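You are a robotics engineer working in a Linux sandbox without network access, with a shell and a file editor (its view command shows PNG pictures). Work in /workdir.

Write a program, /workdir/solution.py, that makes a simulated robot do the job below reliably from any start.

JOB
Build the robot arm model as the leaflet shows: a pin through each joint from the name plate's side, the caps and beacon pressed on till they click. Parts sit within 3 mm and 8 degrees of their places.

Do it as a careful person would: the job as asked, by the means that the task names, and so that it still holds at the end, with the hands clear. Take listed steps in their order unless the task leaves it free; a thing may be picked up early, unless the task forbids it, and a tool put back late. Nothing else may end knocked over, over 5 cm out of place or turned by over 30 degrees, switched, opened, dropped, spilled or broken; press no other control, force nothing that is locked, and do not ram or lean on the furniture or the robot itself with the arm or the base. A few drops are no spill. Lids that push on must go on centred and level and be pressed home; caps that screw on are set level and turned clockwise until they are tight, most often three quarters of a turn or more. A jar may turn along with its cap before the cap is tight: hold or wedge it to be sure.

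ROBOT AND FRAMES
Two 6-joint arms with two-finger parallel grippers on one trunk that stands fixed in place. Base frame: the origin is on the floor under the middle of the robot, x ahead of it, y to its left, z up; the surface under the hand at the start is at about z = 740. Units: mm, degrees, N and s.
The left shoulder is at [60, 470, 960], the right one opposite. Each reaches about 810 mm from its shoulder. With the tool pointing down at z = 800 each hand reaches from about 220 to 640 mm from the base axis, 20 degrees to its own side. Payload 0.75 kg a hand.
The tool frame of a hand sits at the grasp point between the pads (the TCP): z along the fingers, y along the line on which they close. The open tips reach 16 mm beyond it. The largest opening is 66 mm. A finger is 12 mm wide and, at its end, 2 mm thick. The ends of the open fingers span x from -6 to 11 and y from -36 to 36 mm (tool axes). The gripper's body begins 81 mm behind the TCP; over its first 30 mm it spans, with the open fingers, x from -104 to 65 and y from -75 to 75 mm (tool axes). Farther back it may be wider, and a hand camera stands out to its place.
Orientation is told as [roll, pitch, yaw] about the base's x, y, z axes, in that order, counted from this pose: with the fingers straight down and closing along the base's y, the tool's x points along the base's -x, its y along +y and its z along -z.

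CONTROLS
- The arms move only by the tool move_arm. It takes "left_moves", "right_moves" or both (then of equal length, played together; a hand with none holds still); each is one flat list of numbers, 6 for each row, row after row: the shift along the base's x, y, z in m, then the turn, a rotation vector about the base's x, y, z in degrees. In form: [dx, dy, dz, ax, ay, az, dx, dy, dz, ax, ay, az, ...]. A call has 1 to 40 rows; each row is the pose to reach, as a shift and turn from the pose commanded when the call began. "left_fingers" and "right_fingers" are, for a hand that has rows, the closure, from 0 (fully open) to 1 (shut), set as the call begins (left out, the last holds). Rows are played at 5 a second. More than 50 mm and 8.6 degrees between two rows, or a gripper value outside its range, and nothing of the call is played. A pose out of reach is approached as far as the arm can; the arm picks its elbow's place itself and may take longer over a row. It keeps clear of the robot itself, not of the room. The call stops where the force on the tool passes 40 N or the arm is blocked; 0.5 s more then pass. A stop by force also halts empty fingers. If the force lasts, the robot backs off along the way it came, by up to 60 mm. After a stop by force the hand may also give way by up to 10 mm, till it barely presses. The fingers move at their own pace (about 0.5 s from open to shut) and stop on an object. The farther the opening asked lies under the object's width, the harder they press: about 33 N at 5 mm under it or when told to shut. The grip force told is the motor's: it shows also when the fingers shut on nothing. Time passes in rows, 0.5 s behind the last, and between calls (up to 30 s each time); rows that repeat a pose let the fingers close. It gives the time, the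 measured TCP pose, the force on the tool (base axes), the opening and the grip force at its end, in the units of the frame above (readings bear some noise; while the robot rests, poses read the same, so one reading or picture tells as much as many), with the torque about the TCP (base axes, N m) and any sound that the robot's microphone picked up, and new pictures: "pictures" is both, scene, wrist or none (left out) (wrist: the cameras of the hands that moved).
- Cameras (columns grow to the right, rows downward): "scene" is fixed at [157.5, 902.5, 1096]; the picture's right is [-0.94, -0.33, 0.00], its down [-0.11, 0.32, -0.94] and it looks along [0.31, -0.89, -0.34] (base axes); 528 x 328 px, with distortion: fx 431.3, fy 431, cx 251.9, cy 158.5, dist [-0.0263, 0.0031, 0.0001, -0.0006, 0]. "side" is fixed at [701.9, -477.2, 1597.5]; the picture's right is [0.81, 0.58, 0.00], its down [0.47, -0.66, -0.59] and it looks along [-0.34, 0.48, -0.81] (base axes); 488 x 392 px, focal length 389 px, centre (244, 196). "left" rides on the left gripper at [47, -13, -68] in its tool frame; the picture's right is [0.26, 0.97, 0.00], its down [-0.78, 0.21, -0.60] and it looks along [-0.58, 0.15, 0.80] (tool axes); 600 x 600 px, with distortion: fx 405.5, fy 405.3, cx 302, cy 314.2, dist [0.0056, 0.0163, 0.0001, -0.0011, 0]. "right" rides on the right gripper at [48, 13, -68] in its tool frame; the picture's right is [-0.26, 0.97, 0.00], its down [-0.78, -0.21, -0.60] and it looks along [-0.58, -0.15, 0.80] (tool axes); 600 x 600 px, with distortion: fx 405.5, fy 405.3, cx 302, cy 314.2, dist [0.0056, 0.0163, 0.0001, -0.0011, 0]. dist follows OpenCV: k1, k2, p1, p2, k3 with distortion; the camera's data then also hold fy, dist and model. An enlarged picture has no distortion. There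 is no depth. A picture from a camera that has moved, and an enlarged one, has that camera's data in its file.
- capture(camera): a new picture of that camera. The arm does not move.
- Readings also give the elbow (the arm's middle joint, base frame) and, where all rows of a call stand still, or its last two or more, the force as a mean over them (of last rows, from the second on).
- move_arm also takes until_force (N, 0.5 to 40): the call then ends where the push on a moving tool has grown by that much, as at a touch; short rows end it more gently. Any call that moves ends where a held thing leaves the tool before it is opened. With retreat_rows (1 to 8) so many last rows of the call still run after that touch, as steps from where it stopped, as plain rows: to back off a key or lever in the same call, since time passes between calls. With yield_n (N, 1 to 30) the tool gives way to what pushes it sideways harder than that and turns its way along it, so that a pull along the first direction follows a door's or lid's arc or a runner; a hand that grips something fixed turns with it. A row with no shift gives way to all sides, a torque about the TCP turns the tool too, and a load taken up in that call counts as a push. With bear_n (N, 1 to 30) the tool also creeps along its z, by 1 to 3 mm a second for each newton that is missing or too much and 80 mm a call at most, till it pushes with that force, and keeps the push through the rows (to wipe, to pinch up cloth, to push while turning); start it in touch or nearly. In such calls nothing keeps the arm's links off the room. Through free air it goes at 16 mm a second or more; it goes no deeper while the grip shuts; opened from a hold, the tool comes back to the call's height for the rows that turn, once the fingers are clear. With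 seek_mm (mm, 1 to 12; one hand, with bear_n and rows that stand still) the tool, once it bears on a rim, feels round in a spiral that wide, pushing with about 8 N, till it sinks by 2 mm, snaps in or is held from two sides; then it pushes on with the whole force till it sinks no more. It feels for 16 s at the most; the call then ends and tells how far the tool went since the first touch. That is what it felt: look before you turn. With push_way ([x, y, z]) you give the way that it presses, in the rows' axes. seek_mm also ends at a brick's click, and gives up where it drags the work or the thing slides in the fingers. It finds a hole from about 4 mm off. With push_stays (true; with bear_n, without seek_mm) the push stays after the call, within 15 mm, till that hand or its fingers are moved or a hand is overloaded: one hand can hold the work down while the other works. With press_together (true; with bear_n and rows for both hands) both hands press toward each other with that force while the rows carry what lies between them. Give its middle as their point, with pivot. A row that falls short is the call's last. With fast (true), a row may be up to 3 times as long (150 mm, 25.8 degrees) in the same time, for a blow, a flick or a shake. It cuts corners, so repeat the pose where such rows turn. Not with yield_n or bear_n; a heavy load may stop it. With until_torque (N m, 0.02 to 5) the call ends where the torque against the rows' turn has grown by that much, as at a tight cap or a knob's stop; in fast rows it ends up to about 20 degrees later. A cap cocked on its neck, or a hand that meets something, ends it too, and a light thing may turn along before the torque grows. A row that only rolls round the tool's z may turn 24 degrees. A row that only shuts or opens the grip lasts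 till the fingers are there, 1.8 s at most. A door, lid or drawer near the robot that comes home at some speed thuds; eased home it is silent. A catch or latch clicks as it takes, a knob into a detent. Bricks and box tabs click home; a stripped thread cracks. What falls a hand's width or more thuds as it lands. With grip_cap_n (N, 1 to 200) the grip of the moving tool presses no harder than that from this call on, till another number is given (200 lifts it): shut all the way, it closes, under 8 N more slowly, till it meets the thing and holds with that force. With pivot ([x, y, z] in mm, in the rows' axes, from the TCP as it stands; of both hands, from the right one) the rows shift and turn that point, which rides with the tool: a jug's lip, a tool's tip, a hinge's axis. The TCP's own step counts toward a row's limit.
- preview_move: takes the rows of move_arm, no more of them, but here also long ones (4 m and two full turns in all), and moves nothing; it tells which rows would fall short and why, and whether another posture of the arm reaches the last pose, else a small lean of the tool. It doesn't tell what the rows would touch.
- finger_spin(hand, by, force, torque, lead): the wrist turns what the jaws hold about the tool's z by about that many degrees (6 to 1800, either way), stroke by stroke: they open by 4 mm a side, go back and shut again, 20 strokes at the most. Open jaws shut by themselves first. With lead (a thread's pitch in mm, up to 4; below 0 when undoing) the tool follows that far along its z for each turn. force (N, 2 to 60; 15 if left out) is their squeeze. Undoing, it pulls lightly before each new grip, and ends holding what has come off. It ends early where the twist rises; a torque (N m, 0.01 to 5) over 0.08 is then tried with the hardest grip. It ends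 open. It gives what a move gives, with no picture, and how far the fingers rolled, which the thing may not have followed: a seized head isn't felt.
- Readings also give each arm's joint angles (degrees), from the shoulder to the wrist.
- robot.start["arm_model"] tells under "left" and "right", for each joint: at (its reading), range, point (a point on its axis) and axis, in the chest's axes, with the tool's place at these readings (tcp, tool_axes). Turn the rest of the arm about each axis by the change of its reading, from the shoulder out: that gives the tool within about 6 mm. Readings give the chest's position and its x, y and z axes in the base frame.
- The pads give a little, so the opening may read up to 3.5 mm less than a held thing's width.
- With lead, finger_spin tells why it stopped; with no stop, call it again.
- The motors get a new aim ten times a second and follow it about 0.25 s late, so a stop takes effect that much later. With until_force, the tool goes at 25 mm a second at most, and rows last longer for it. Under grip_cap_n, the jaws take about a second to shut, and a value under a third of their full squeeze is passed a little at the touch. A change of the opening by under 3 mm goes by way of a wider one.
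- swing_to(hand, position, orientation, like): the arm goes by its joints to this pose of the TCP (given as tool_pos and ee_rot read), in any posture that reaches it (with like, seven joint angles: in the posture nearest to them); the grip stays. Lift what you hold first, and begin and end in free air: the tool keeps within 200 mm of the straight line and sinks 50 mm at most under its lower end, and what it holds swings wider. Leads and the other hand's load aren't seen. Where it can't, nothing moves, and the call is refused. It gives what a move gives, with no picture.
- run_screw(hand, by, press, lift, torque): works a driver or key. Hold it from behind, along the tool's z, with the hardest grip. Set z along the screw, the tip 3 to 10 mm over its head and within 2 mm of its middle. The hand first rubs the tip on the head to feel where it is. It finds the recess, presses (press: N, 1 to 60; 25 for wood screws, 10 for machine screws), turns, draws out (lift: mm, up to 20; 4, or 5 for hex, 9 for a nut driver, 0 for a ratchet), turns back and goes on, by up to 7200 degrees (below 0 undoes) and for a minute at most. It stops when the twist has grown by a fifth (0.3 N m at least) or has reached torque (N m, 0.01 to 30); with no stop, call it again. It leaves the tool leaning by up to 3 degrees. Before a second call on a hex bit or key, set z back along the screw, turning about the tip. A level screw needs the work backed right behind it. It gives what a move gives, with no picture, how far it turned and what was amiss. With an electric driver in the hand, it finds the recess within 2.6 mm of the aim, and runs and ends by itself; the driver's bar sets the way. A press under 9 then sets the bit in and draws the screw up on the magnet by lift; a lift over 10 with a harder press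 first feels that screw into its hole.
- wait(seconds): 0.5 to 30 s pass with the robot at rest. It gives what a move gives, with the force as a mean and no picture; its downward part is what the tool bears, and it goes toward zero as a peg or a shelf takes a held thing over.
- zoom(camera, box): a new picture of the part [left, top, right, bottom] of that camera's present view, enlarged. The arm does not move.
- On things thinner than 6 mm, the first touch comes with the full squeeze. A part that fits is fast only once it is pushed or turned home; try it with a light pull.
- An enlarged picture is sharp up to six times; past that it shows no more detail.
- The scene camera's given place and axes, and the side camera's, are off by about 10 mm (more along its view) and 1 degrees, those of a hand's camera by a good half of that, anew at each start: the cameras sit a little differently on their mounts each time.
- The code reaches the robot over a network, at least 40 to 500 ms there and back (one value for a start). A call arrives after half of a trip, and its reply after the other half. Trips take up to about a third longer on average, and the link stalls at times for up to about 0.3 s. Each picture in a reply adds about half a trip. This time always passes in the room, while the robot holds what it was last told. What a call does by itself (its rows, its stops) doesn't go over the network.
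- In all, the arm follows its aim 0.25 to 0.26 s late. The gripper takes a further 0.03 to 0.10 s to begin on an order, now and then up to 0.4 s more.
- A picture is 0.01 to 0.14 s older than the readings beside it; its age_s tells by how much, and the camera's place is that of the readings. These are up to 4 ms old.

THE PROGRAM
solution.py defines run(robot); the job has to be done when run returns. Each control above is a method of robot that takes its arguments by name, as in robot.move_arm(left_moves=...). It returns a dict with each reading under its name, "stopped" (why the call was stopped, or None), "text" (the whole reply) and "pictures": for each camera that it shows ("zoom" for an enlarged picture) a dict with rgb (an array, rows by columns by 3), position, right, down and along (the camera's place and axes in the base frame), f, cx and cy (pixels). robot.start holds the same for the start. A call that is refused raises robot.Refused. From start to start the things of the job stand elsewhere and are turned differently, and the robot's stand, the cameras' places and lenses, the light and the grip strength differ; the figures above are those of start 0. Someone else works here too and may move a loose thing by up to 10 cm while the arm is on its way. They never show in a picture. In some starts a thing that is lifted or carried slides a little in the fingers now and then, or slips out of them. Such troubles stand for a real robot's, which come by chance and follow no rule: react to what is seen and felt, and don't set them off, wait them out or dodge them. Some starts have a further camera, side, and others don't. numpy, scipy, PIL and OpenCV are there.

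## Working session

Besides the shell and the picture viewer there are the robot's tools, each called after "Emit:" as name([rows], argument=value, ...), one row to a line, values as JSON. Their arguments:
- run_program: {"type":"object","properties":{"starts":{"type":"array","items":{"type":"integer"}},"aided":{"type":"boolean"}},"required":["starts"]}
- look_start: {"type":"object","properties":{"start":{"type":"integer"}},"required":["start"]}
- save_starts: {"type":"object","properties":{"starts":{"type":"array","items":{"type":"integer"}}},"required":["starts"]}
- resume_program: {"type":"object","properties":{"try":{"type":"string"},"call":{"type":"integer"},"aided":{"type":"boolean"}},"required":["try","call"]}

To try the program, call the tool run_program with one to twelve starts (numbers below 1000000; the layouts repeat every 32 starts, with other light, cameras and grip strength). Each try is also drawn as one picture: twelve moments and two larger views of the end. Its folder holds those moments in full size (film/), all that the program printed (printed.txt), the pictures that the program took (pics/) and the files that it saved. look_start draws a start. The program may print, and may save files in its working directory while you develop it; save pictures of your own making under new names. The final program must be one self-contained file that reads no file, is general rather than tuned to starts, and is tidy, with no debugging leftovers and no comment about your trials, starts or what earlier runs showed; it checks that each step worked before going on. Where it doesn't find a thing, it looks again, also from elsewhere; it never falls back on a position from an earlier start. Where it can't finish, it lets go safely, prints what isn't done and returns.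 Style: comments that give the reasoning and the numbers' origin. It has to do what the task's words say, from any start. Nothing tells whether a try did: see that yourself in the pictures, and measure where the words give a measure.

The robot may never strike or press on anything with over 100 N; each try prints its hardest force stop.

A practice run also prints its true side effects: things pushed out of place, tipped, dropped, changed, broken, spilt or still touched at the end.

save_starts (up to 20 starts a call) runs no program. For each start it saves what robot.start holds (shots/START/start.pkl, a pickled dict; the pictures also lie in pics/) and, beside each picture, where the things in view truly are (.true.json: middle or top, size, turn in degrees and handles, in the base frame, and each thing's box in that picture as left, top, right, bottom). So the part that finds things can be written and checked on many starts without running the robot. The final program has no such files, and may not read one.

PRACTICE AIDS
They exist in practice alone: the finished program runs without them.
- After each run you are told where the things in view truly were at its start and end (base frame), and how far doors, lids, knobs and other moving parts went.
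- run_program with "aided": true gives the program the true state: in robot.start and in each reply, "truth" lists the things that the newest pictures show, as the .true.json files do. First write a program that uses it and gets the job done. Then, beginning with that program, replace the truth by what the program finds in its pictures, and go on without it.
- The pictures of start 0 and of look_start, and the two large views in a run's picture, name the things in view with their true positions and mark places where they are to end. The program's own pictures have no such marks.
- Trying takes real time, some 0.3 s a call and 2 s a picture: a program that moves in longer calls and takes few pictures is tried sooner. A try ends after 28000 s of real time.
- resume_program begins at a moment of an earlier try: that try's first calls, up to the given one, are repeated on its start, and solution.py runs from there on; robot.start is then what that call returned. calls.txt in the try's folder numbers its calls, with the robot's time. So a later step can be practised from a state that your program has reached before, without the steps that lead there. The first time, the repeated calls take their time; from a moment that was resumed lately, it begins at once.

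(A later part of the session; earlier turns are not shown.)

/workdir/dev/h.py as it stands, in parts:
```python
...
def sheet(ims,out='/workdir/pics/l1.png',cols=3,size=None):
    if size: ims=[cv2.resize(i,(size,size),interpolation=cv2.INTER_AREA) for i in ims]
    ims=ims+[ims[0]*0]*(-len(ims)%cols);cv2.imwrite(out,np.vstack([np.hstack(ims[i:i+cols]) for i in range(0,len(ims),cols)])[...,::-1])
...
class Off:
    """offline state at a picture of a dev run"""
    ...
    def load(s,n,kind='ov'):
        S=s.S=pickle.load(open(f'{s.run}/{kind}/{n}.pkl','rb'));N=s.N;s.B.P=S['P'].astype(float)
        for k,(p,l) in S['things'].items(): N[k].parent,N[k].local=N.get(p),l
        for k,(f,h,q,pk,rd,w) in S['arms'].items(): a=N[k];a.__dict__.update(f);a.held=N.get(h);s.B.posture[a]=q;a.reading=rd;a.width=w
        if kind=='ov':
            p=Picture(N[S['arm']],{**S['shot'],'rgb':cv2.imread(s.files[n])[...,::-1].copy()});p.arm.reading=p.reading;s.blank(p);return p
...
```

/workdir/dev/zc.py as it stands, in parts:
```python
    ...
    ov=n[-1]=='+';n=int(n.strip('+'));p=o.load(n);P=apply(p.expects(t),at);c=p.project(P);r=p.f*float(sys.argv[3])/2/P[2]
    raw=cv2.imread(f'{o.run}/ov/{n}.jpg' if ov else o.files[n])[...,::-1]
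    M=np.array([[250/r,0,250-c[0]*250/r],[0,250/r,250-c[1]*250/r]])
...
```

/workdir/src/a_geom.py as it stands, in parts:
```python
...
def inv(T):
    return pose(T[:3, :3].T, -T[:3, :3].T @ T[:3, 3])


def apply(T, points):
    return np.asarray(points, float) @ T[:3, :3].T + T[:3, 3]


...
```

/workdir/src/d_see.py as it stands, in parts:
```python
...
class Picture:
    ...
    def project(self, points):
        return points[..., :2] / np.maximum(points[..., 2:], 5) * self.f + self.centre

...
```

View /workdir/pics/m.png

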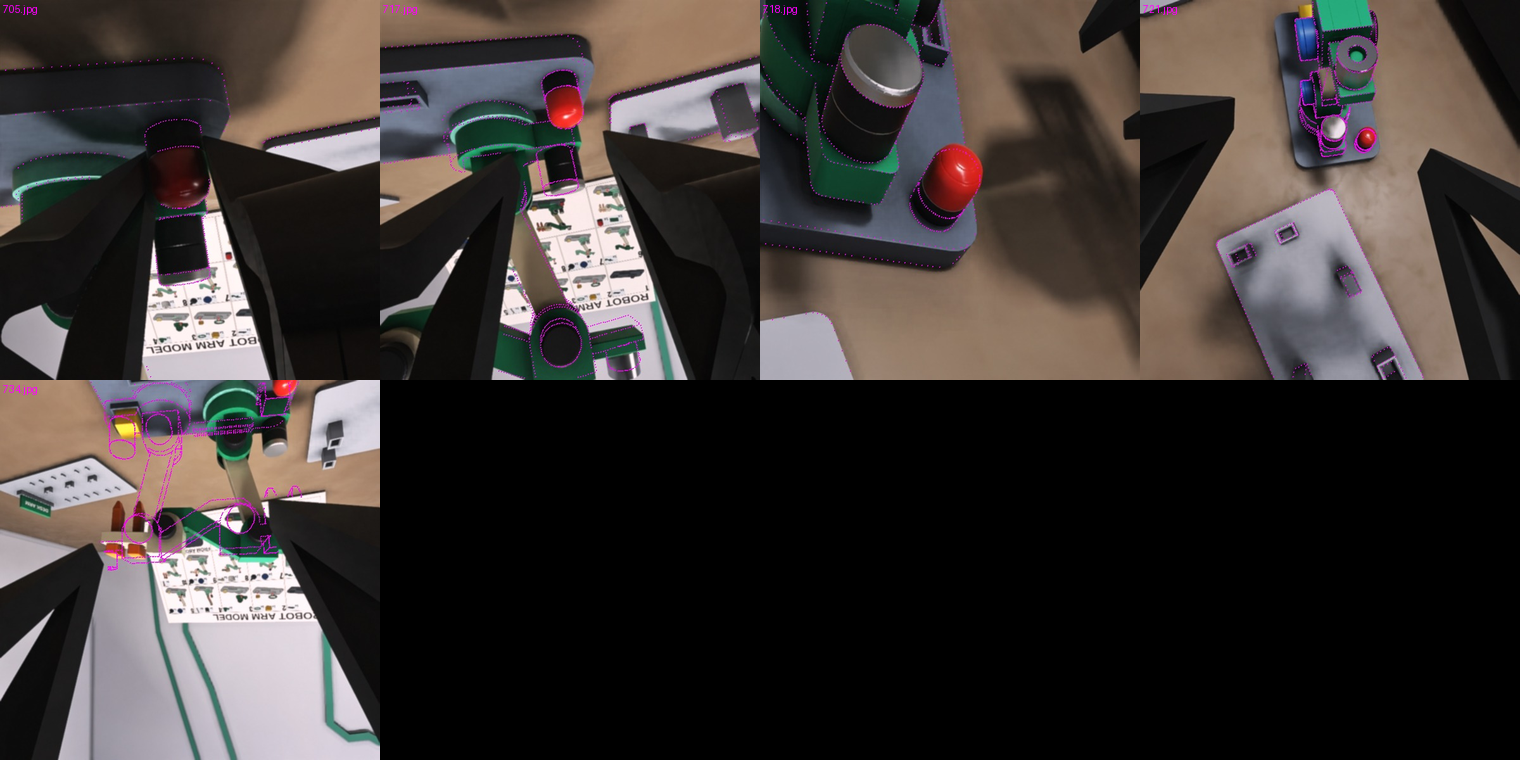

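```bash
cd /workdir && awk '$1>=675 && $1<=700' runs/043_start108/log.txt | cut -c1-190 | grep -v "sits [csmufgewio]"; grep "sits ring" runs/043_start108/log.txt;  awk '$1>=38 && $1<=150' runs/043_start107/log.txt | cut -c1-170 | grep -v "   look"; dev/mo 043_start108 4 380 $(ls runs/043_start108/ov/*.jpg | xargs -n1 basename | sed 's/.jpg//' | sort -n | awk '$1>=680 && $1<=691')
```

```text
675 1525s    look l pintra:57 *bas:57 sho:83 *nampla:84 shopin:58 cub:70 bea:72
675 1525s at [-0.6  0.1  0.3] [-0.1  0.1 -0. ] [-1.6 -4.7  2.1]
679 1533s    look r bas:69 sho:71 grihea:68 *nampla:84 innfin:59 outfin:70 wripin:54 cub:81 bea:70
680 1533s    look l pintra:54 bas:60 sho:84 *nampla:87 shopin:58 cub:73 bea:71
680 1533s sits name plate [-0.4  0.1  0.1 -0.5 -0.1  0. ]
680 1533s CHECKPOINT base cpu 191
683 1543s    look r *bas:62 for:79 sho:78 grihea:73 nampla:79 innfin:71 outfin:70 rin:73 shopin:60 elbpin:74 wripin:79 mot:65 cub:81 cou:50
685 1549s    look r *bas:62 sho:54 grihea:79 innfin:57 outfin:72 mot:61 cub:89 shocap:69 wricap:76
688 1557s    look l fintra:67 *bas:71 for:75 sho:73 grihea:91 shopin:71 mot:75 bea:86 shocap:87 elbcap:94 wricap:91 cou:70
691 1566s    look r *bas:57 sho:62 grihea:73 nampla:77 innfin:68 outfin:64 rin:54 cub:81 shocap:74 wricap:84 cou:58
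691 1566s sits ring [ 0.2 -0.   6.9 -0.6 -1.6 -0. ]
691 1566s UNSEAT ring [np.float64(0.7678375476863452), np.float64(0.5769620258558412)]
691 1566s sits beacon [ 0.   0.1 -0.4  0.6  0.1 -0. ]
691 1566s sits name plate [-0.4 -0.1 -0.2 -0.5 -0.3  0.1]
691 1566s CHECKPOINT ring cpu 196
691 1566s locate ring
694 1576s    look l fintra:70 bas:66 for:85 sho:82 nampla:85 shopin:67 elbpin:80 mot:67 bea:85 cou:63
697 1584s    look r grihea:81 innfin:61 outfin:82 mot:60 cub:92 shocap:78 elbcap:66 wricap:67
114 231s sits ring [ 0.7 -0.2 -0.2 -0.1  0.1 -0. ]
691 1566s sits ring [ 0.2 -0.   6.9 -0.6 -1.6 -0. ]
40 56s found finger tray 69 (array([488., 235., 770.]), array([-0.,  0.,  1.]))
40 56s found pin tray 60 (array([ 408., -251.,  748.]), array([-0., -0.,  1.]))
40 56s found shoulder 78 (array([614., 194., 768.]), array([0., 0., 1.]))
40 56s found forearm 74 (array([305., 173., 761.]), array([0.2, 0. , 1. ]))
40 56s found upper arm 69 (array([606., 422., 744.]), array([0.3, 1. , 0.1]))
40 56s found gripper head 64 (array([483., 226., 757.]), array([-0.3, -0. ,  0.9]))
40 56s found ring 82 (array([675., 315., 745.]), array([ 0., -0.,  1.]))
40 56s found cube 81 (array([ 603., -209.,  751.]), array([ 0., -0.,  1.]))
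40 56s found beacon 88 (array([ 600., -439.,  754.]), array([0., 0., 1.]))
40 56s found motor 86 (array([ 654., -242.,  755.]), array([ 0., -0.,  1.]))
40 56s found counterweight 84 (array([ 578., -314.,  747.]), array([ 0., -0.,  1.]))
40 56s CHECKPOINT ring cpu 18
40 56s base way [371.   -6.3] -102.6 []
48 88s grip base [-2.   1.2 -0.2 -0.  -0.2 -0. ] 47.2
50 90s drag 18 [-2.9  1.9  0.  -0.  -0.  -3.1] [ 8.   5.9 -0.9] 47.1
52 92s drag 20 [-2.1  0.9  0.  -0.  -0.  -0.6] [10.1  7.3 -1. ] 47.1
54 94s drag 40 [-3.2  3.   0.  -0.1 -0.  -0.6] [10.3  6.9  0. ] 47.1
56 98s drag 45 [-3.9  4.6 -0.1 -0.1  0.  -1.1] [-8.1 -6.8  2.8] 47.1
58 101s drag 50 [-1.   3.4 -0.1 -0.   0.  -0.8] [-7.1 -7.1  1.3] 47.1
60 104s drag 55 [ 0.2  3.2 -0.   0.   0.  -0.5] [-9.8 -9.4  1.1] 47.1
62 106s drag 58 [ 0.4  3.1 -0.  -0.   0.1 -0.5] [-9.  -9.6  1.3] 47.1
73 131s grip base [-0.2  0.3 -0.5 -0.1 -0.1 -0.1] 19.7
75 133s drag 2 [-2.3  2.9  0.1 -0.1 -0.1 -0.3] [ 8.3 -9.3 -2.3] 19.7
78 138s locate base
83 150s CHECKPOINT ring cpu 24
83 150s plan ring [2.1] [('left', 58, 15, 15)]
90 167s grip ring [-0.5  1.2  0.4 -0.2 -0.1 -0.3] 55.9
96 187s at [-0.2 -0.9 36.8] [1.2 0.1 0. ] [0.5 0.1 1.7]
99 190s at [-0.9 -1.  30.2] [-0.1  0.1  0. ] [-3.9  6.4  0.2]
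102 196s at [-0.8  0.2 18.2] [ 0.2  0.1 -0. ] [ 1.8 -2.2  2.6]
105 202s at [ 0.6 -0.   6.1] [-2.2  0.6 -0. ] [ 0.6 -2.   2.4]
108 206s TROUBLE the left arm was stopped: stopped in row 6 (left hand): the held thing left the tool; the commanded pose is now the measured one
108 206s CHECKPOINT ring shaken cpu 28
109 208s locate base
117 220s TROUBLE the left arm was stopped: stopped in row 5 (left hand): the arm was blocked; the commanded pose is now the measured one
117 220s CHECKPOINT ring shaken cpu 29
117 220s locate base
124 227s TROUBLE the left arm was stopped: stopped in row 5 (left hand): the arm was blocked; the commanded pose is now the measured one
124 227s CHECKPOINT ring shaken cpu 30
128 231s TROUBLE the left arm was stopped: stopped in row 5 (left hand): the arm was blocked; the commanded pose is now the measured one
128 231s CHECKPOINT ring shaken cpu 31
128 231s locate base
135 238s TROUBLE the left arm was stopped: stopped in row 5 (left hand): the arm was blocked; the commanded pose is now the measured one
135 238s CHECKPOINT ring shaken cpu 32
135 238s locate base
145 250s TROUBLE the left arm was stopped: stopped in row 2 (left hand): the force on the tool passed its limit at 40 N (the readings are from after the stop); the comman
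145 250s CHECKPOINT ring shaken cpu 33
147 255s locate base
```

View /workdir/pics/m.png

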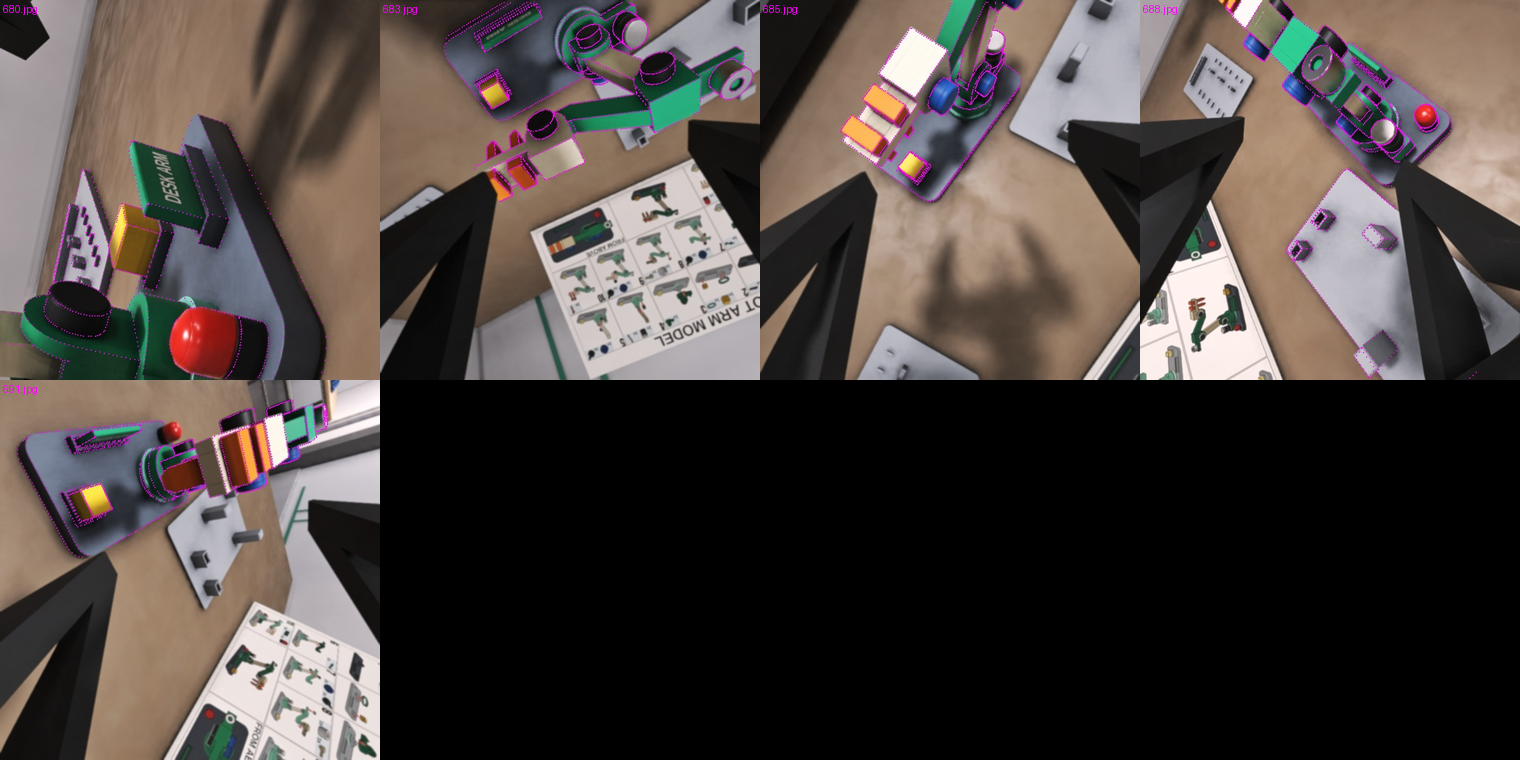

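```bash
cd /workdir && awk '$1>=103 && $1<=130' runs/043_start107/replies.txt | grep -v zoom | sed -E 's/\| right_tool_pos.*right_joint angles: [^|]*//; s/left_//g; s/\| torque[^|]*//' | cut -c1-390; awk '$1>=105 && $1<=135' runs/043_start107/log.txt | cut -c1-170 | grep "   look";  dev/mo 043_start107 4 380 $(ls runs/043_start107/ov/*.jpg | xargs -n1 basename | sed 's/.jpg//' | sort -n | awk '$1>=104 && $1<=150')
```

```text
103 move_arm {'moves': 26} t: 202.1 | tool_pos: [382.3, 25.0, 787.4] | ee_rot: [2.0, 14.3, 153.7] | contact_force: [0.6, -2.0, 2.4] | width: 55.6 | grip_force: 27.9 | joint angles: [56.0, 42.9, 0.0, 78.9, -7.5, 44.9, -146.0] | left joints allow a turn about the tool's z of: [30.0, -320.0]
106 move_arm {'moves': 16} t: 204.3 | tool_pos: [381.7, 25.7, 785.3] | ee_rot: [2.2, 13.9, 154.8] | contact_force: [-1.4, 1.2, -0.8] | width: 20.1 | grip_force: 29.1 | joint angles: [56.0, 43.2, 0.0, 78.8, -7.3, 45.1, -145.0] | left joints allow a turn about the tool's z of: [30.0, -320.0] | stopped in row 6 (left hand): the held thing left the tool; the commanded pose is now the measure
107 swing_to {'hand': 'left', 'position': 0, 'orientation': 0, 'like': 1} t: 205.1 | tool_pos: [381.7, 25.7, 785.3] | ee_rot: [2.2, 13.9, 154.8] | contact_force: [1.8, -2.5, 0.0] | width: 20.0 | grip_force: 29.2 | joint angles: [56.0, 43.2, 0.0, 78.8, -7.3, 45.1, -145.0] 
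108 swing_to {'hand': 'right', 'position': 0, 'orientation': 0, 'like': 1} t: 205.9 | tool_pos: [381.7, 25.7, 785.3] | ee_rot: [2.2, 13.9, 154.8] | contact_force: [0.6, -1.9, -1.4] | width: 20.0 | grip_force: 29.1 | joint angles: [56.0, 43.2, 0.0, 78.8, -7.2, 45.1, -145.0] 
109 move_arm {'moves': 10} t: 208.5 | tool_pos: [376.8, 34.8, 793.4] | ee_rot: [0.1, 10.8, 153.1] | contact_force: [3.4, -5.9, -15.2] | width: 19.6 | grip_force: 29.1 | joint angles: [55.8, 42.4, 0.0, 78.0, -6.7, 50.2, -147.3] | left joints allow a turn about the tool's z of: [20.0, -320.0]
110 move_arm {'moves': 33} t: 210.3 | tool_pos: [380.0, 44.7, 790.6] | ee_rot: [0.1, 9.5, 156.7] | contact_force: [-4.1, 2.5, -4.9] | width: 19.8 | grip_force: 29.3 | joint angles: [54.9, 42.3, 0.0, 78.6, -6.3, 51.0, -144.8] | left joints allow a turn about the tool's z of: [30.0, -310.0] | stops so far: 1 | stopped in row 5 (left hand): the arm was blocked; the commanded pose is now the
111 swing_to {'hand': 'left', 'position': 0, 'orientation': 0, 'like': 1} t: 211.1 | tool_pos: [382.0, 47.1, 790.5] | ee_rot: [0.3, 9.2, 157.8] | contact_force: [1.3, -1.1, -4.3] | width: 19.8 | grip_force: 29.2 | joint angles: [54.5, 42.3, 0.0, 78.6, -6.1, 51.2, -144.3] | stops so far: 1
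112 swing_to {'hand': 'right', 'position': 0, 'orientation': 0, 'like': 1} t: 212.0 | tool_pos: [382.0, 47.0, 790.5] | ee_rot: [0.2, 9.3, 157.7] | contact_force: [0.8, 0.3, -3.5] | width: 19.8 | grip_force: 28.8 | joint angles: [54.5, 42.3, 0.0, 78.6, -6.2, 51.2, -144.3] | stops so far: 1
114 move_arm {'right_moves': 18} t: 216.8 | tool_pos: [381.6, 46.6, 790.4] | ee_rot: [0.2, 9.3, 157.6] | contact_force: [1.3, 0.1, -3.2] | width: 19.8 | grip_force: 28.7 | joint angles: [54.6, 42.3, 0.0, 78.6, -6.2, 51.2, -144.3] | right joints allow a turn about the tool's z of: [170.0, -170.0] | stops so far: 1
115 move_arm {'moves': 32} t: 218.5 | tool_pos: [378.4, 49.7, 788.2] | ee_rot: [0.4, 8.7, 160.4] | contact_force: [-3.2, 3.9, -2.8] | width: 19.9 | grip_force: 28.4 | joint angles: [54.6, 42.2, 0.0, 79.3, -5.9, 51.3, -141.6] | left joints allow a turn about the tool's z of: [30.0, -310.0] | stops so far: 2 | stopped in row 5 (left hand): the arm was blocked; the commanded pose is now the
116 swing_to {'hand': 'left', 'position': 0, 'orientation': 0, 'like': 1} t: 219.3 | tool_pos: [378.6, 49.4, 788.3] | ee_rot: [0.5, 8.7, 159.9] | contact_force: [0.9, -1.2, -3.9] | width: 19.8 | grip_force: 29.1 | joint angles: [54.6, 42.2, 0.0, 79.3, -5.8, 51.2, -142.2] | stops so far: 2
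117 swing_to {'hand': 'right', 'position': 0, 'orientation': 0, 'like': 1} t: 220.1 | tool_pos: [378.5, 49.4, 788.1] | ee_rot: [0.5, 8.6, 160.1] | contact_force: [1.3, -0.5, -3.5] | width: 19.8 | grip_force: 29.0 | joint angles: [54.6, 42.2, 0.0, 79.3, -5.8, 51.2, -142.1] | stops so far: 2
118 move_arm {'moves': 32} t: 222.1 | tool_pos: [381.3, 63.2, 786.1] | ee_rot: [0.4, 7.0, 166.4] | contact_force: [-1.7, 3.8, -1.4] | width: 19.9 | grip_force: 29.0 | joint angles: [53.3, 41.8, 0.0, 80.3, -5.3, 52.3, -137.4] | left joints allow a turn about the tool's z of: [30.0, -310.0] | stops so far: 3 | stopped in row 6 (left hand): the arm was blocked; the commanded pose is now the
119 swing_to {'hand': 'left', 'position': 0, 'orientation': 0, 'like': 1} t: 222.8 | tool_pos: [381.2, 63.1, 786.2] | ee_rot: [0.4, 7.0, 166.4] | contact_force: [-1.9, 2.4, -4.0] | width: 19.9 | grip_force: 28.8 | joint angles: [53.3, 41.8, 0.0, 80.3, -5.3, 52.4, -137.3] | stops so far: 3
120 swing_to {'hand': 'right', 'position': 0, 'orientation': 0, 'like': 1} t: 223.6 | tool_pos: [381.2, 63.1, 786.2] | ee_rot: [0.4, 7.0, 166.4] | contact_force: [-1.6, 2.7, -4.3] | width: 19.9 | grip_force: 28.7 | joint angles: [53.3, 41.8, 0.0, 80.2, -5.3, 52.4, -137.3] | stops so far: 3
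122 move_arm {'moves': 25} t: 225.8 | tool_pos: [376.9, 67.0, 789.8] | ee_rot: [0.9, 6.3, 172.2] | contact_force: [-5.8, 6.4, -3.8] | width: 19.8 | grip_force: 29.0 | joint angles: [53.3, 40.8, 0.0, 81.4, -4.9, 52.8, -131.8] | left joints allow a turn about the tool's z of: [40.0, -300.0] | stops so far: 4 | stopped in row 5 (left hand): the arm was blocked; the commanded pose is now the
123 swing_to {'hand': 'left', 'position': 0, 'orientation': 0, 'like': 1} t: 226.6 | tool_pos: [377.1, 66.8, 789.8] | ee_rot: [0.9, 6.3, 172.1] | contact_force: [2.0, -1.6, -2.7] | width: 19.8 | grip_force: 29.3 | joint angles: [53.3, 40.8, 0.0, 81.4, -4.9, 52.8, -131.9] | stops so far: 4
124 swing_to {'hand': 'right', 'position': 0, 'orientation': 0, 'like': 1} t: 227.4 | tool_pos: [377.1, 66.9, 789.7] | ee_rot: [0.9, 6.4, 172.1] | contact_force: [1.4, -1.6, -3.2] | width: 19.8 | grip_force: 28.7 | joint angles: [53.3, 40.8, 0.0, 81.4, -5.0, 52.7, -131.9] | stops so far: 4
126 move_arm {'moves': 22} t: 229.3 | tool_pos: [371.8, 71.9, 789.6] | ee_rot: [1.0, 5.7, 176.6] | contact_force: [-5.4, 6.9, -2.5] | width: 19.8 | grip_force: 29.4 | joint angles: [53.4, 39.9, 0.0, 83.0, -4.7, 52.6, -127.4] | left joints allow a turn about the tool's z of: [40.0, -300.0] | stops so far: 5 | stopped in row 5 (left hand): the arm was blocked; the commanded pose is now the
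127 swing_to {'hand': 'left', 'position': 0, 'orientation': 0, 'like': 1} t: 230.1 | tool_pos: [372.4, 71.4, 789.5] | ee_rot: [1.1, 5.7, 176.4] | contact_force: [1.4, -2.9, -4.5] | width: 19.8 | grip_force: 29.0 | joint angles: [53.4, 40.0, 0.0, 82.9, -4.6, 52.6, -127.7] | stops so far: 5
128 swing_to {'hand': 'right', 'position': 0, 'orientation': 0, 'like': 1} t: 230.9 | tool_pos: [372.3, 71.5, 789.4] | ee_rot: [1.0, 5.7, 176.4] | contact_force: [2.7, -2.8, -3.9] | width: 19.8 | grip_force: 28.8 | joint angles: [53.4, 40.0, 0.0, 82.9, -4.6, 52.6, -127.7] | stops so far: 5
129 move_arm {'moves': 29} t: 232.7 | tool_pos: [373.9, 85.2, 789.7] | ee_rot: [0.4, 4.5, -178.0] | contact_force: [-1.6, 2.4, -4.7] | width: 19.8 | grip_force: 29.0 | joint angles: [52.2, 39.3, 0.0, 84.2, -4.3, 53.6, -123.4] | left joints allow a turn about the tool's z of: [50.0, -290.0] | stops so far: 6 | stopped in row 5 (left hand): the arm was blocked; the commanded pose is now th
130 swing_to {'hand': 'left', 'position': 0, 'orientation': 0, 'like': 1} t: 233.5 | tool_pos: [373.9, 85.3, 789.6] | ee_rot: [0.4, 4.5, -177.9] | contact_force: [0.3, -1.4, -3.7] | width: 19.8 | grip_force: 28.5 | joint angles: [52.2, 39.3, 0.0, 84.2, -4.3, 53.6, -123.3] | stops so far: 6
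105 202s    look r *bas:59 for:72 *rin:78
113 212s    look l bas:23 *rin:59
121 224s    look l bas:58 *rin:77
125 227s    look l bas:11 *rin:75
132 234s    look l bas:65 *rin:86
```

View /workdir/pics/m.png

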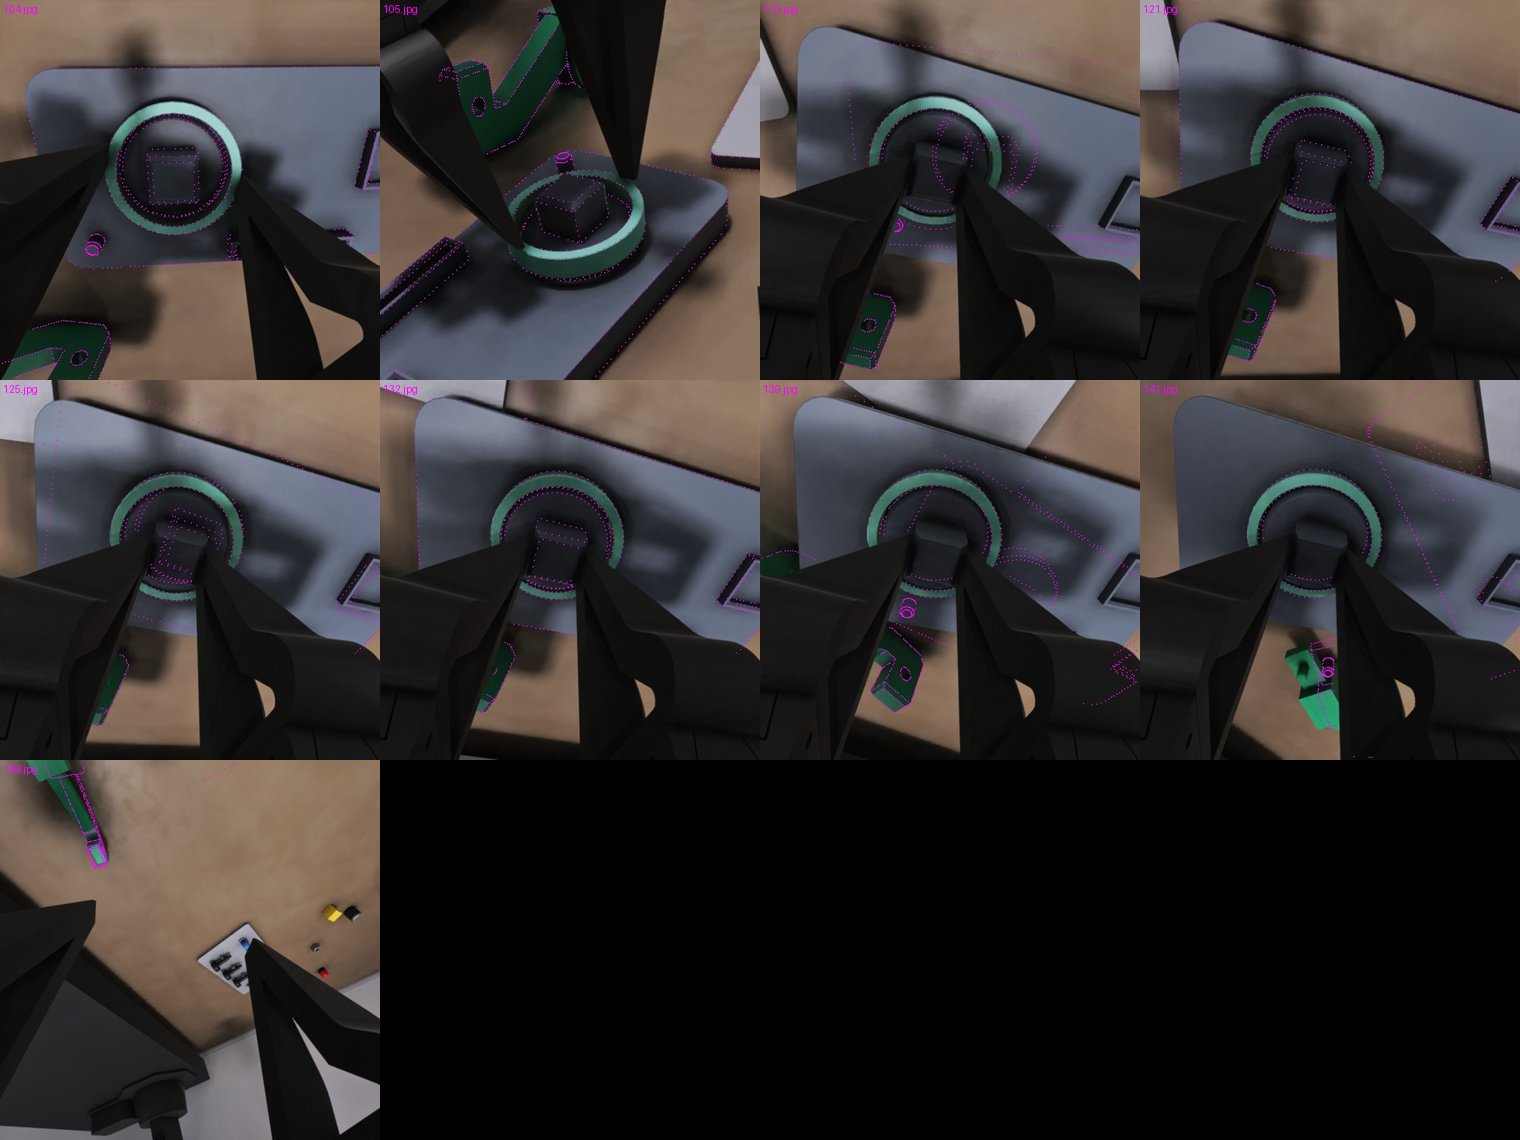

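```bash
cd /workdir && awk '$1>=313 && $1<=403' runs/043_start111/log.txt | cut -c1-170 | grep -v "   look";  dev/mo 043_start111 4 380 $(ls runs/043_start111/ov/*.jpg | xargs -n1 basename | sed 's/.jpg//' | sort -n | awk '$1>=357 && $1<=376' | head -12)
```

```text
313 720s CHECKPOINT forearm cpu 76
313 720s plan forearm [] []
313 720s aside forearm left 12
320 741s grip forearm [ 0.   0.7  0.   0.2 -0.4 -0.1] 18.0
329 760s CHECKPOINT forearm cpu 80
329 760s plan forearm [inf, 10.9, 5.8] [('left', 19, 23, 45), ('right', 26.8, 48, 19)]
335 772s grip forearm [ 0.5  0.8 -0.4 -0.4 -0.1 -0.2] 18.3
344 795s grip forearm [ 0.  -0.2  0.2  0.1 -0.2  0.1] 26.2
352 815s at [ 0.3 -0.1 54.5] [0.3 0.7 0.6] [-3.5 -4.3 -0.9]
355 818s at [ 0.1 -0.5 38.9] [0.  0.  0.2] [0.3 1.5 2.4]
358 826s at [-1.   0.1 27.1] [ 0.  -0.1 -0.1] [ 8.7 10.1  1.5]
361 833s at [-1.5  0.1 12.8] [-0.1  4.5  0. ] [4.7 6.9 0. ]
364 841s at [-2.7  0.2  9.7] [ 0.6  7.1 -0. ] [-0.2  1.   8.8]
364 841s STUCK
367 845s at [-3.4  4.  53.9] [-1.5  3.5 -1. ] [ -7.4 -10.   -0.1]
370 849s at [-0.2  0.2 39.5] [-0.  -0.1 -0.5] [ -7.7 -10.6   0.2]
373 856s at [-0.4 -0.3 25.5] [-0.  -0.3  0.8] [2.  2.7 1.6]
376 864s at [1.4 0.5 7.3] [-0.2 -0.6  1.7] [3.4 3.9 2.2]
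379 870s at [0.5 0.9 3. ] [-0.2 -0.1  1.5] [ 5.4  7.2 -0.3]
382 874s at [0.2 1.2 0. ] [-0.1 -0.1  1.6] [5.9 8.6 0. ]
387 883s TROUBLE the forearm does not sit right
387 883s CHECKPOINT elbow pin shaken cpu 90
387 883s locate base
403 930s sits ring [ 0.1  0.2  0.4  0.6  0.  -0. ]
403 930s sits cube [ 0.1 -0.1 -0.1  0.1  0.5 -0.1]
403 930s sits shoulder [-0.5 -0.3 -7.3 -0.2 -6.1  3.2]
403 930s UNSEAT shoulder [np.float64(0.1491842169288362), np.float64(0.3183577535643639), np.float64(0.13686663972161664), np.float64(0.22437028532067313)]
403 930s CHECKPOINT shoulder cpu 97
403 930s locate shoulder
```

View /workdir/pics/m.png

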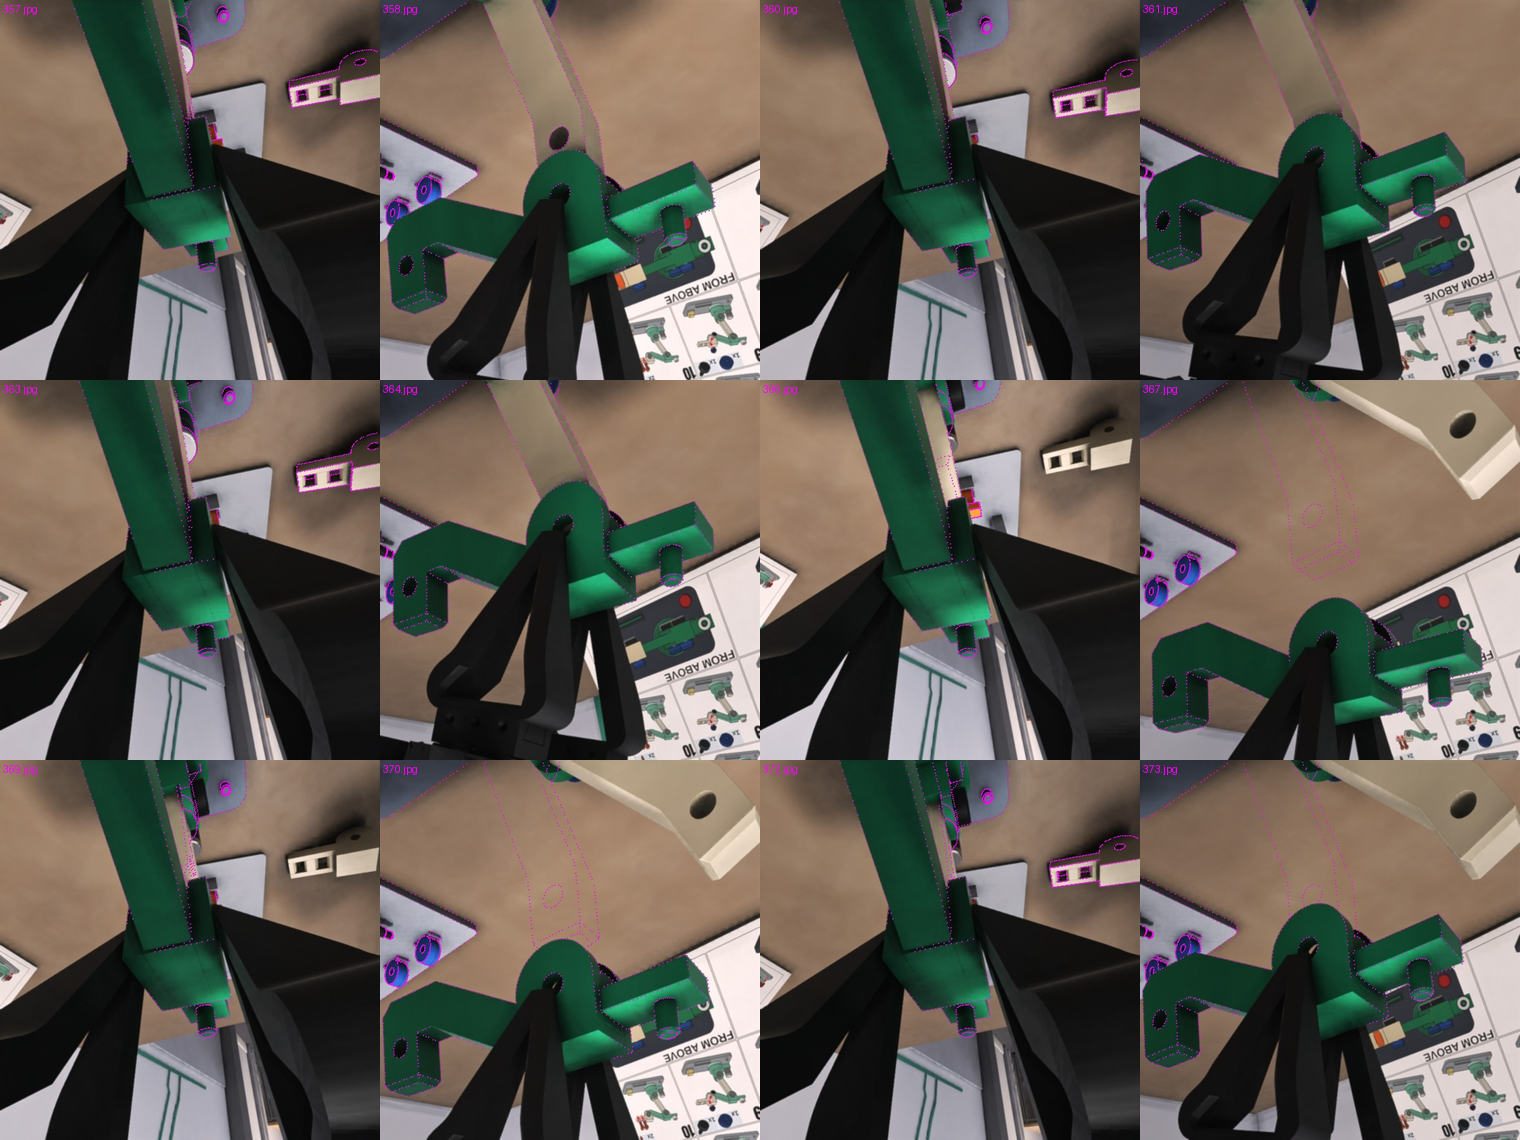

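```bash
cd /workdir && grep found runs/043_start112/log.txt | cut -c1-120 | head -14; awk '$1>=440 && $1<=700' runs/043_start112/log.txt | cut -c1-150 | grep -v -E "   look|CHECK" | head -30; cd dev; python - <<'EOF'
from h import *
o=Off('043_start112');ims=[]
for n in o.ns:
    if 440<n<455 or 585<n<595 or 640<n<660:
        p=o.load(n);c=p.project(apply(inv(p.pose),np.array([642,-43,752.])));im=cv2.imread(f'{o.run}/ov/{n}.jpg')
        im=p.rgb if im is None else im[...,::-1]
        if 0<c[0]<p.rgb.shape[0] and 0<c[1]<p.rgb.shape[0]:
            x=cv2.resize(cv2.getRectSubPix(np.ascontiguousarray(im),(260,260),tuple(map(float,c))),(380,380));cv2.putText(x,str(n),(5,20),0,.6,(255,0,255),2);ims.append(x)
sheet(ims[:8],cols=4)
EOF
```

```text
40 76s found finger tray 63 (array([495., 232., 770.]), array([ 0., -0.,  1.]))
40 76s found pin tray 59 (array([ 454., -309.,  748.]), array([-0., -0.,  1.]))
40 76s found shoulder 77 (array([634.,  99., 769.]), array([-0.,  0.,  1.]))
40 76s found forearm 72 (array([570., 301., 765.]), array([0.2, 0.2, 0.9]))
40 76s found upper arm 73 (array([388., 400., 747.]), array([ 0.,  1., -0.]))
40 76s found gripper head 70 (array([653., -45., 753.]), array([-0.3,  0. ,  0.9]))
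40 76s found ring 77 (array([695., 292., 745.]), array([-0., -0.,  1.]))
40 76s found cube 80 (array([ 628., -211.,  751.]), array([ 0., -0.,  1.]))
40 76s found beacon 79 (array([ 566., -254.,  754.]), array([ 0., -0.,  1.]))
40 76s found motor 75 (array([366., -32., 755.]), array([-0., -0.,  1.]))
40 76s found counterweight 0 False
145 362s found shoulder [324. 173. 769.] [ 0. -0.  1.]
485 1202s TROUBLE the counterweight is not to be found
523 1278s found counterweight [ 366. -114.  749.] [ 1.  -0.  -0.2]
445 1122s pinched 45.8
445 1122s pressed elbow cap 1
448 1128s locate counterweight
485 1202s TROUBLE the counterweight is not to be found
485 1202s locate counterweight
523 1278s found counterweight [ 366. -114.  749.] [ 1.  -0.  -0.2]
523 1278s plan counterweight [] []
523 1278s TROUBLE no hand gets at the counterweight
523 1278s locate counterweight
565 1379s TROUBLE the counterweight is not to be found
565 1379s plan counterweight [] []
565 1379s TROUBLE no hand gets at the counterweight
565 1379s locate counterweight
569 1403s found counterweight [368.  65. 750.] [ 1. -0.  0.]
569 1403s plan counterweight [] []
569 1403s TROUBLE no hand gets at the counterweight
569 1403s locate base
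584 1469s sits ring [0. 0. 0. 0. 0. 0.]
584 1469s sits cube [-0.7  0.2 -0.8  0.4  0.6 -0.1]
584 1469s sits shoulder [-0.1  0.4 -0.2 -0.1  0.  -0.3]
584 1469s sits motor [-0.1  0.2  0.6 -1.8 -0.1  0. ]
584 1469s sits upper arm [-0.1  0.1  0.3  0.1  0.  -0.2]
584 1469s sits shoulder pin [ 0.  -0.2  0.9  0.3  0.3 -0. ]
584 1469s sits shoulder cap [-0.2  0.3 -0.3 -0.3 -0.4 -0. ]
584 1469s sits forearm [-0.1 -0.   0.3  0.1  1.3  0.3]
584 1469s sits elbow pin [ 0.2 -0.6  0.3 -0.7  0.1  0. ]
584 1469s sits elbow cap [-0.   0.2 -0.1 -1.7 -0.1 -0. ]
584 1469s locate counterweight
588 1481s found counterweight [675. -50. 748.] [1. 0. 0.]
588 1481s plan counterweight [] [][ WARN:0@0.641] global loadsave.cpp:275 findDecoder imread_('/workdir/runs/043_start112/ov/450.jpg'): can't open/read file: check file path/integrity
[ WARN:0@0.660] global loadsave.cpp:275 findDecoder imread_('/workdir/runs/043_start112/ov/452.jpg'): can't open/read file: check file path/integrity
[ WARN:0@0.681] global loadsave.cpp:275 findDecoder imread_('/workdir/runs/043_start112/ov/454.jpg'): can't open/read file: check file path/integrity
```

View /workdir/pics/l1.png

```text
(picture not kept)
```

```bash
cd /workdir && cat > dev/js.py <<'EOF'
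import glob,re,sys,collections,numpy as np
tot=collections.Counter();out=collections.defaultdict(list)
for run in sorted(sum((glob.glob(f'/workdir/runs/{r}_*') for r in sys.argv[1].split(',')),[])):
    part=None;seq=[]
    def flush(tag):
        global seq
        if seq:
            tot[part]+=1
            if tag or (len(sys.argv)>2 and max(s[2] for s in seq[2:] or [(0,0,0)])>4.4 and part in sys.argv[2]): out[part].append(f"{run[14:17]}_{run[23:]}:{n}{tag} "+' '.join(f'{a:.0f}/{z:.0f}/{t:.0f}' for a,z,t in seq[1:][-5:]))
        seq=[]
    for l in open(run+'/log.txt'):
        w=l.split()
        if len(w)<3: continue
        if w[2]=='CHECKPOINT': flush('');part=l.split('CHECKPOINT ')[1].split(' cpu')[0].replace(' shaken','').split()[-1]
        if w[2]=='at':
            v=[float(x) for x in re.findall(r'-?\d+\.\d*',l)];seq.append((np.hypot(*v[:2]),v[2],np.hypot(*v[3:5])));n=w[0]
        if w[2]=='STUCK': flush('!')
for p in tot:
    print(p,tot[p],sum('!' in o for o in out[p]))
    if p not in('finger','beacon') or len(sys.argv)>3: print('   ',' | '.join(out[p]))
EOF
python dev/js.py 036,039,042,043 "forearm head shoulder" 1
```

```text
ring 49 0
    
cube 48 1
    039_25:114! 0/10/0 2/4/1
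shoulder 47 1
    039_28:156! 1/20/0 1/15/0
motor 47 1
    039_24:193! 2/15/1 1/18/0 3/13/6
arm 46 1
    039_28:243! 0/39/0 3/35/1
pin 152 23
    036_12:365! 1/41/0 1/28/1 1/19/1 0/4/1 6/4/1 | 036_12:380! 1/41/0 1/28/1 0/15/1 6/4/11 | 036_14:295! 1/41/0 2/30/0 1/18/0 1/7/0 5/2/2 | 036_14:313! 0/40/0 2/29/0 1/17/0 2/4/4 4/2/6 | 036_18:255! 1/42/0 2/30/0 1/18/0 0/7/0 6/2/5 | 036_18:276! 4/40/0 1/40/0 1/29/0 1/18/0 5/2/9 | 039_25:253! 1/39/0 2/27/1 1/16/1 5/3/2 | 039_29:534! 0/39/1 2/28/0 1/27/3 1/9/1 3/6/7 | 039_36:273! 1/39/0 1/27/0 1/16/1 5/2/2 | 039_36:288! 1/40/0 1/28/1 1/16/1 5/1/7 | 039_51:398! 1/40/0 2/29/0 1/18/1 8/6/0 | 042_65:274! 1/28/1 0/17/2 1/5/2 1/4/3 5/3/2 | 042_65:289! 1/40/0 1/27/1 1/16/1 5/3/2 | 042_65:307! 0/40/0 2/29/0 1/18/1 1/7/0 6/3/12 | 042_65:456! 0/40/0 1/28/1 1/16/1 1/3/1 5/2/2 | 042_65:619! 1/39/0 1/28/2 0/18/1 8/8/1 | 042_65:637! 0/42/0 1/31/1 0/21/2 1/9/2 8/7/4 | 042_68:278! 0/39/1 1/28/1 0/16/0 6/2/7 | 042_72:274! 1/39/1 1/27/1 1/16/1 5/2/9 | 042_72:292! 0/40/1 0/29/1 0/17/0 4/3/3 5/3/8 | 042_85:552! 0/40/0 1/28/0 0/19/1 0/8/1 4/2/4 | 042_87:487! 1/40/0 0/28/1 0/18/1 0/7/2 5/3/2 | 042_94:520! 1/41/0 2/29/1 0/20/2 1/6/2 6/2/1
cap 139 6
    036_13:271! 2/26/1 0/11/0 1/6/0 | 039_30:399! 3/24/1 0/11/0 3/6/0 | 039_30:408! 1/12/0 3/6/1 | 042_65:506! 4/26/1 1/11/0 3/5/0 | 042_85:600! 4/24/0 0/12/0 2/6/1 | 043_103:568! 6/25/1 2/13/0 1/13/0 3/6/0 2/6/1
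forearm 46 1
    043_111:364! 1/39/0 1/27/0 2/13/5 3/10/7
counterweight 47 5
    036_14:499! 1/16/1 5/12/6 | 036_16:470! 0/16/1 2/12/4 | 042_95:465! 1/16/1 4/12/7 | 043_103:457! 1/17/0 5/12/6 | 043_108:430! 1/17/0 4/12/7
head 50 7
    039_27:450! 1/39/1 7/31/7 | 039_27:495! 3/39/3 1/39/0 1/28/1 7/28/6 | 039_27:510! 4/35/7 2/39/0 1/28/1 9/27/6 | 039_27:525! 3/34/8 1/38/0 1/28/0 10/26/5 | 039_27:540! 4/34/8 1/39/0 2/24/2 5/24/7 | 039_27:555! 1/39/0 4/33/5 5/25/1 15/25/5 | 039_28:535! 1/41/0 1/26/0 0/16/2 3/15/10 | 042_91:487 0/25/0 1/17/2 1/16/5 2/8/4 2/0/1
finger 84 1
    042_74:626! 3/42/1 0/33/1 1/18/1 1/7/1 5/-8/9
beacon 63 22
    036_11:625! 1/13/9 5/8/4 | 036_15:696! 1/15/1 5/9/2 | 036_18:680! 1/14/1 4/10/3 | 036_20:684! 0/15/5 3/9/2 | 036_20:693! 0/14/2 4/8/1 | 039_24:707! 1/13/1 1/6/11 | 039_35:642! 2/16/2 0/14/1 4/9/3 | 039_35:651! 1/14/7 5/8/1 | 039_35:703! 1/14/1 6/9/2 | 042_65:799! 2/16/2 1/16/0 1/8/1 | 042_68:688! 3/18/1 2/15/1 0/13/0 4/9/1 | 042_72:737! 1/15/3 6/9/1 | 042_72:749! 2/13/0 1/14/0 2/9/5 | 042_87:636! 2/14/2 0/14/1 2/9/1 | 042_90:679! 1/12/7 3/9/1 | 042_94:673! 0/13/1 3/9/2 | 042_95:695! 0/14/3 6/10/1 | 043_102:635! 1/15/4 4/8/1 | 043_102:644! 1/14/1 1/8/1 | 043_109:638! 0/14/1 3/9/1 | 043_109:647! 1/14/1 2/8/1 | 043_98:678! 1/15/1 4/9/1
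plate 38 0
    
```

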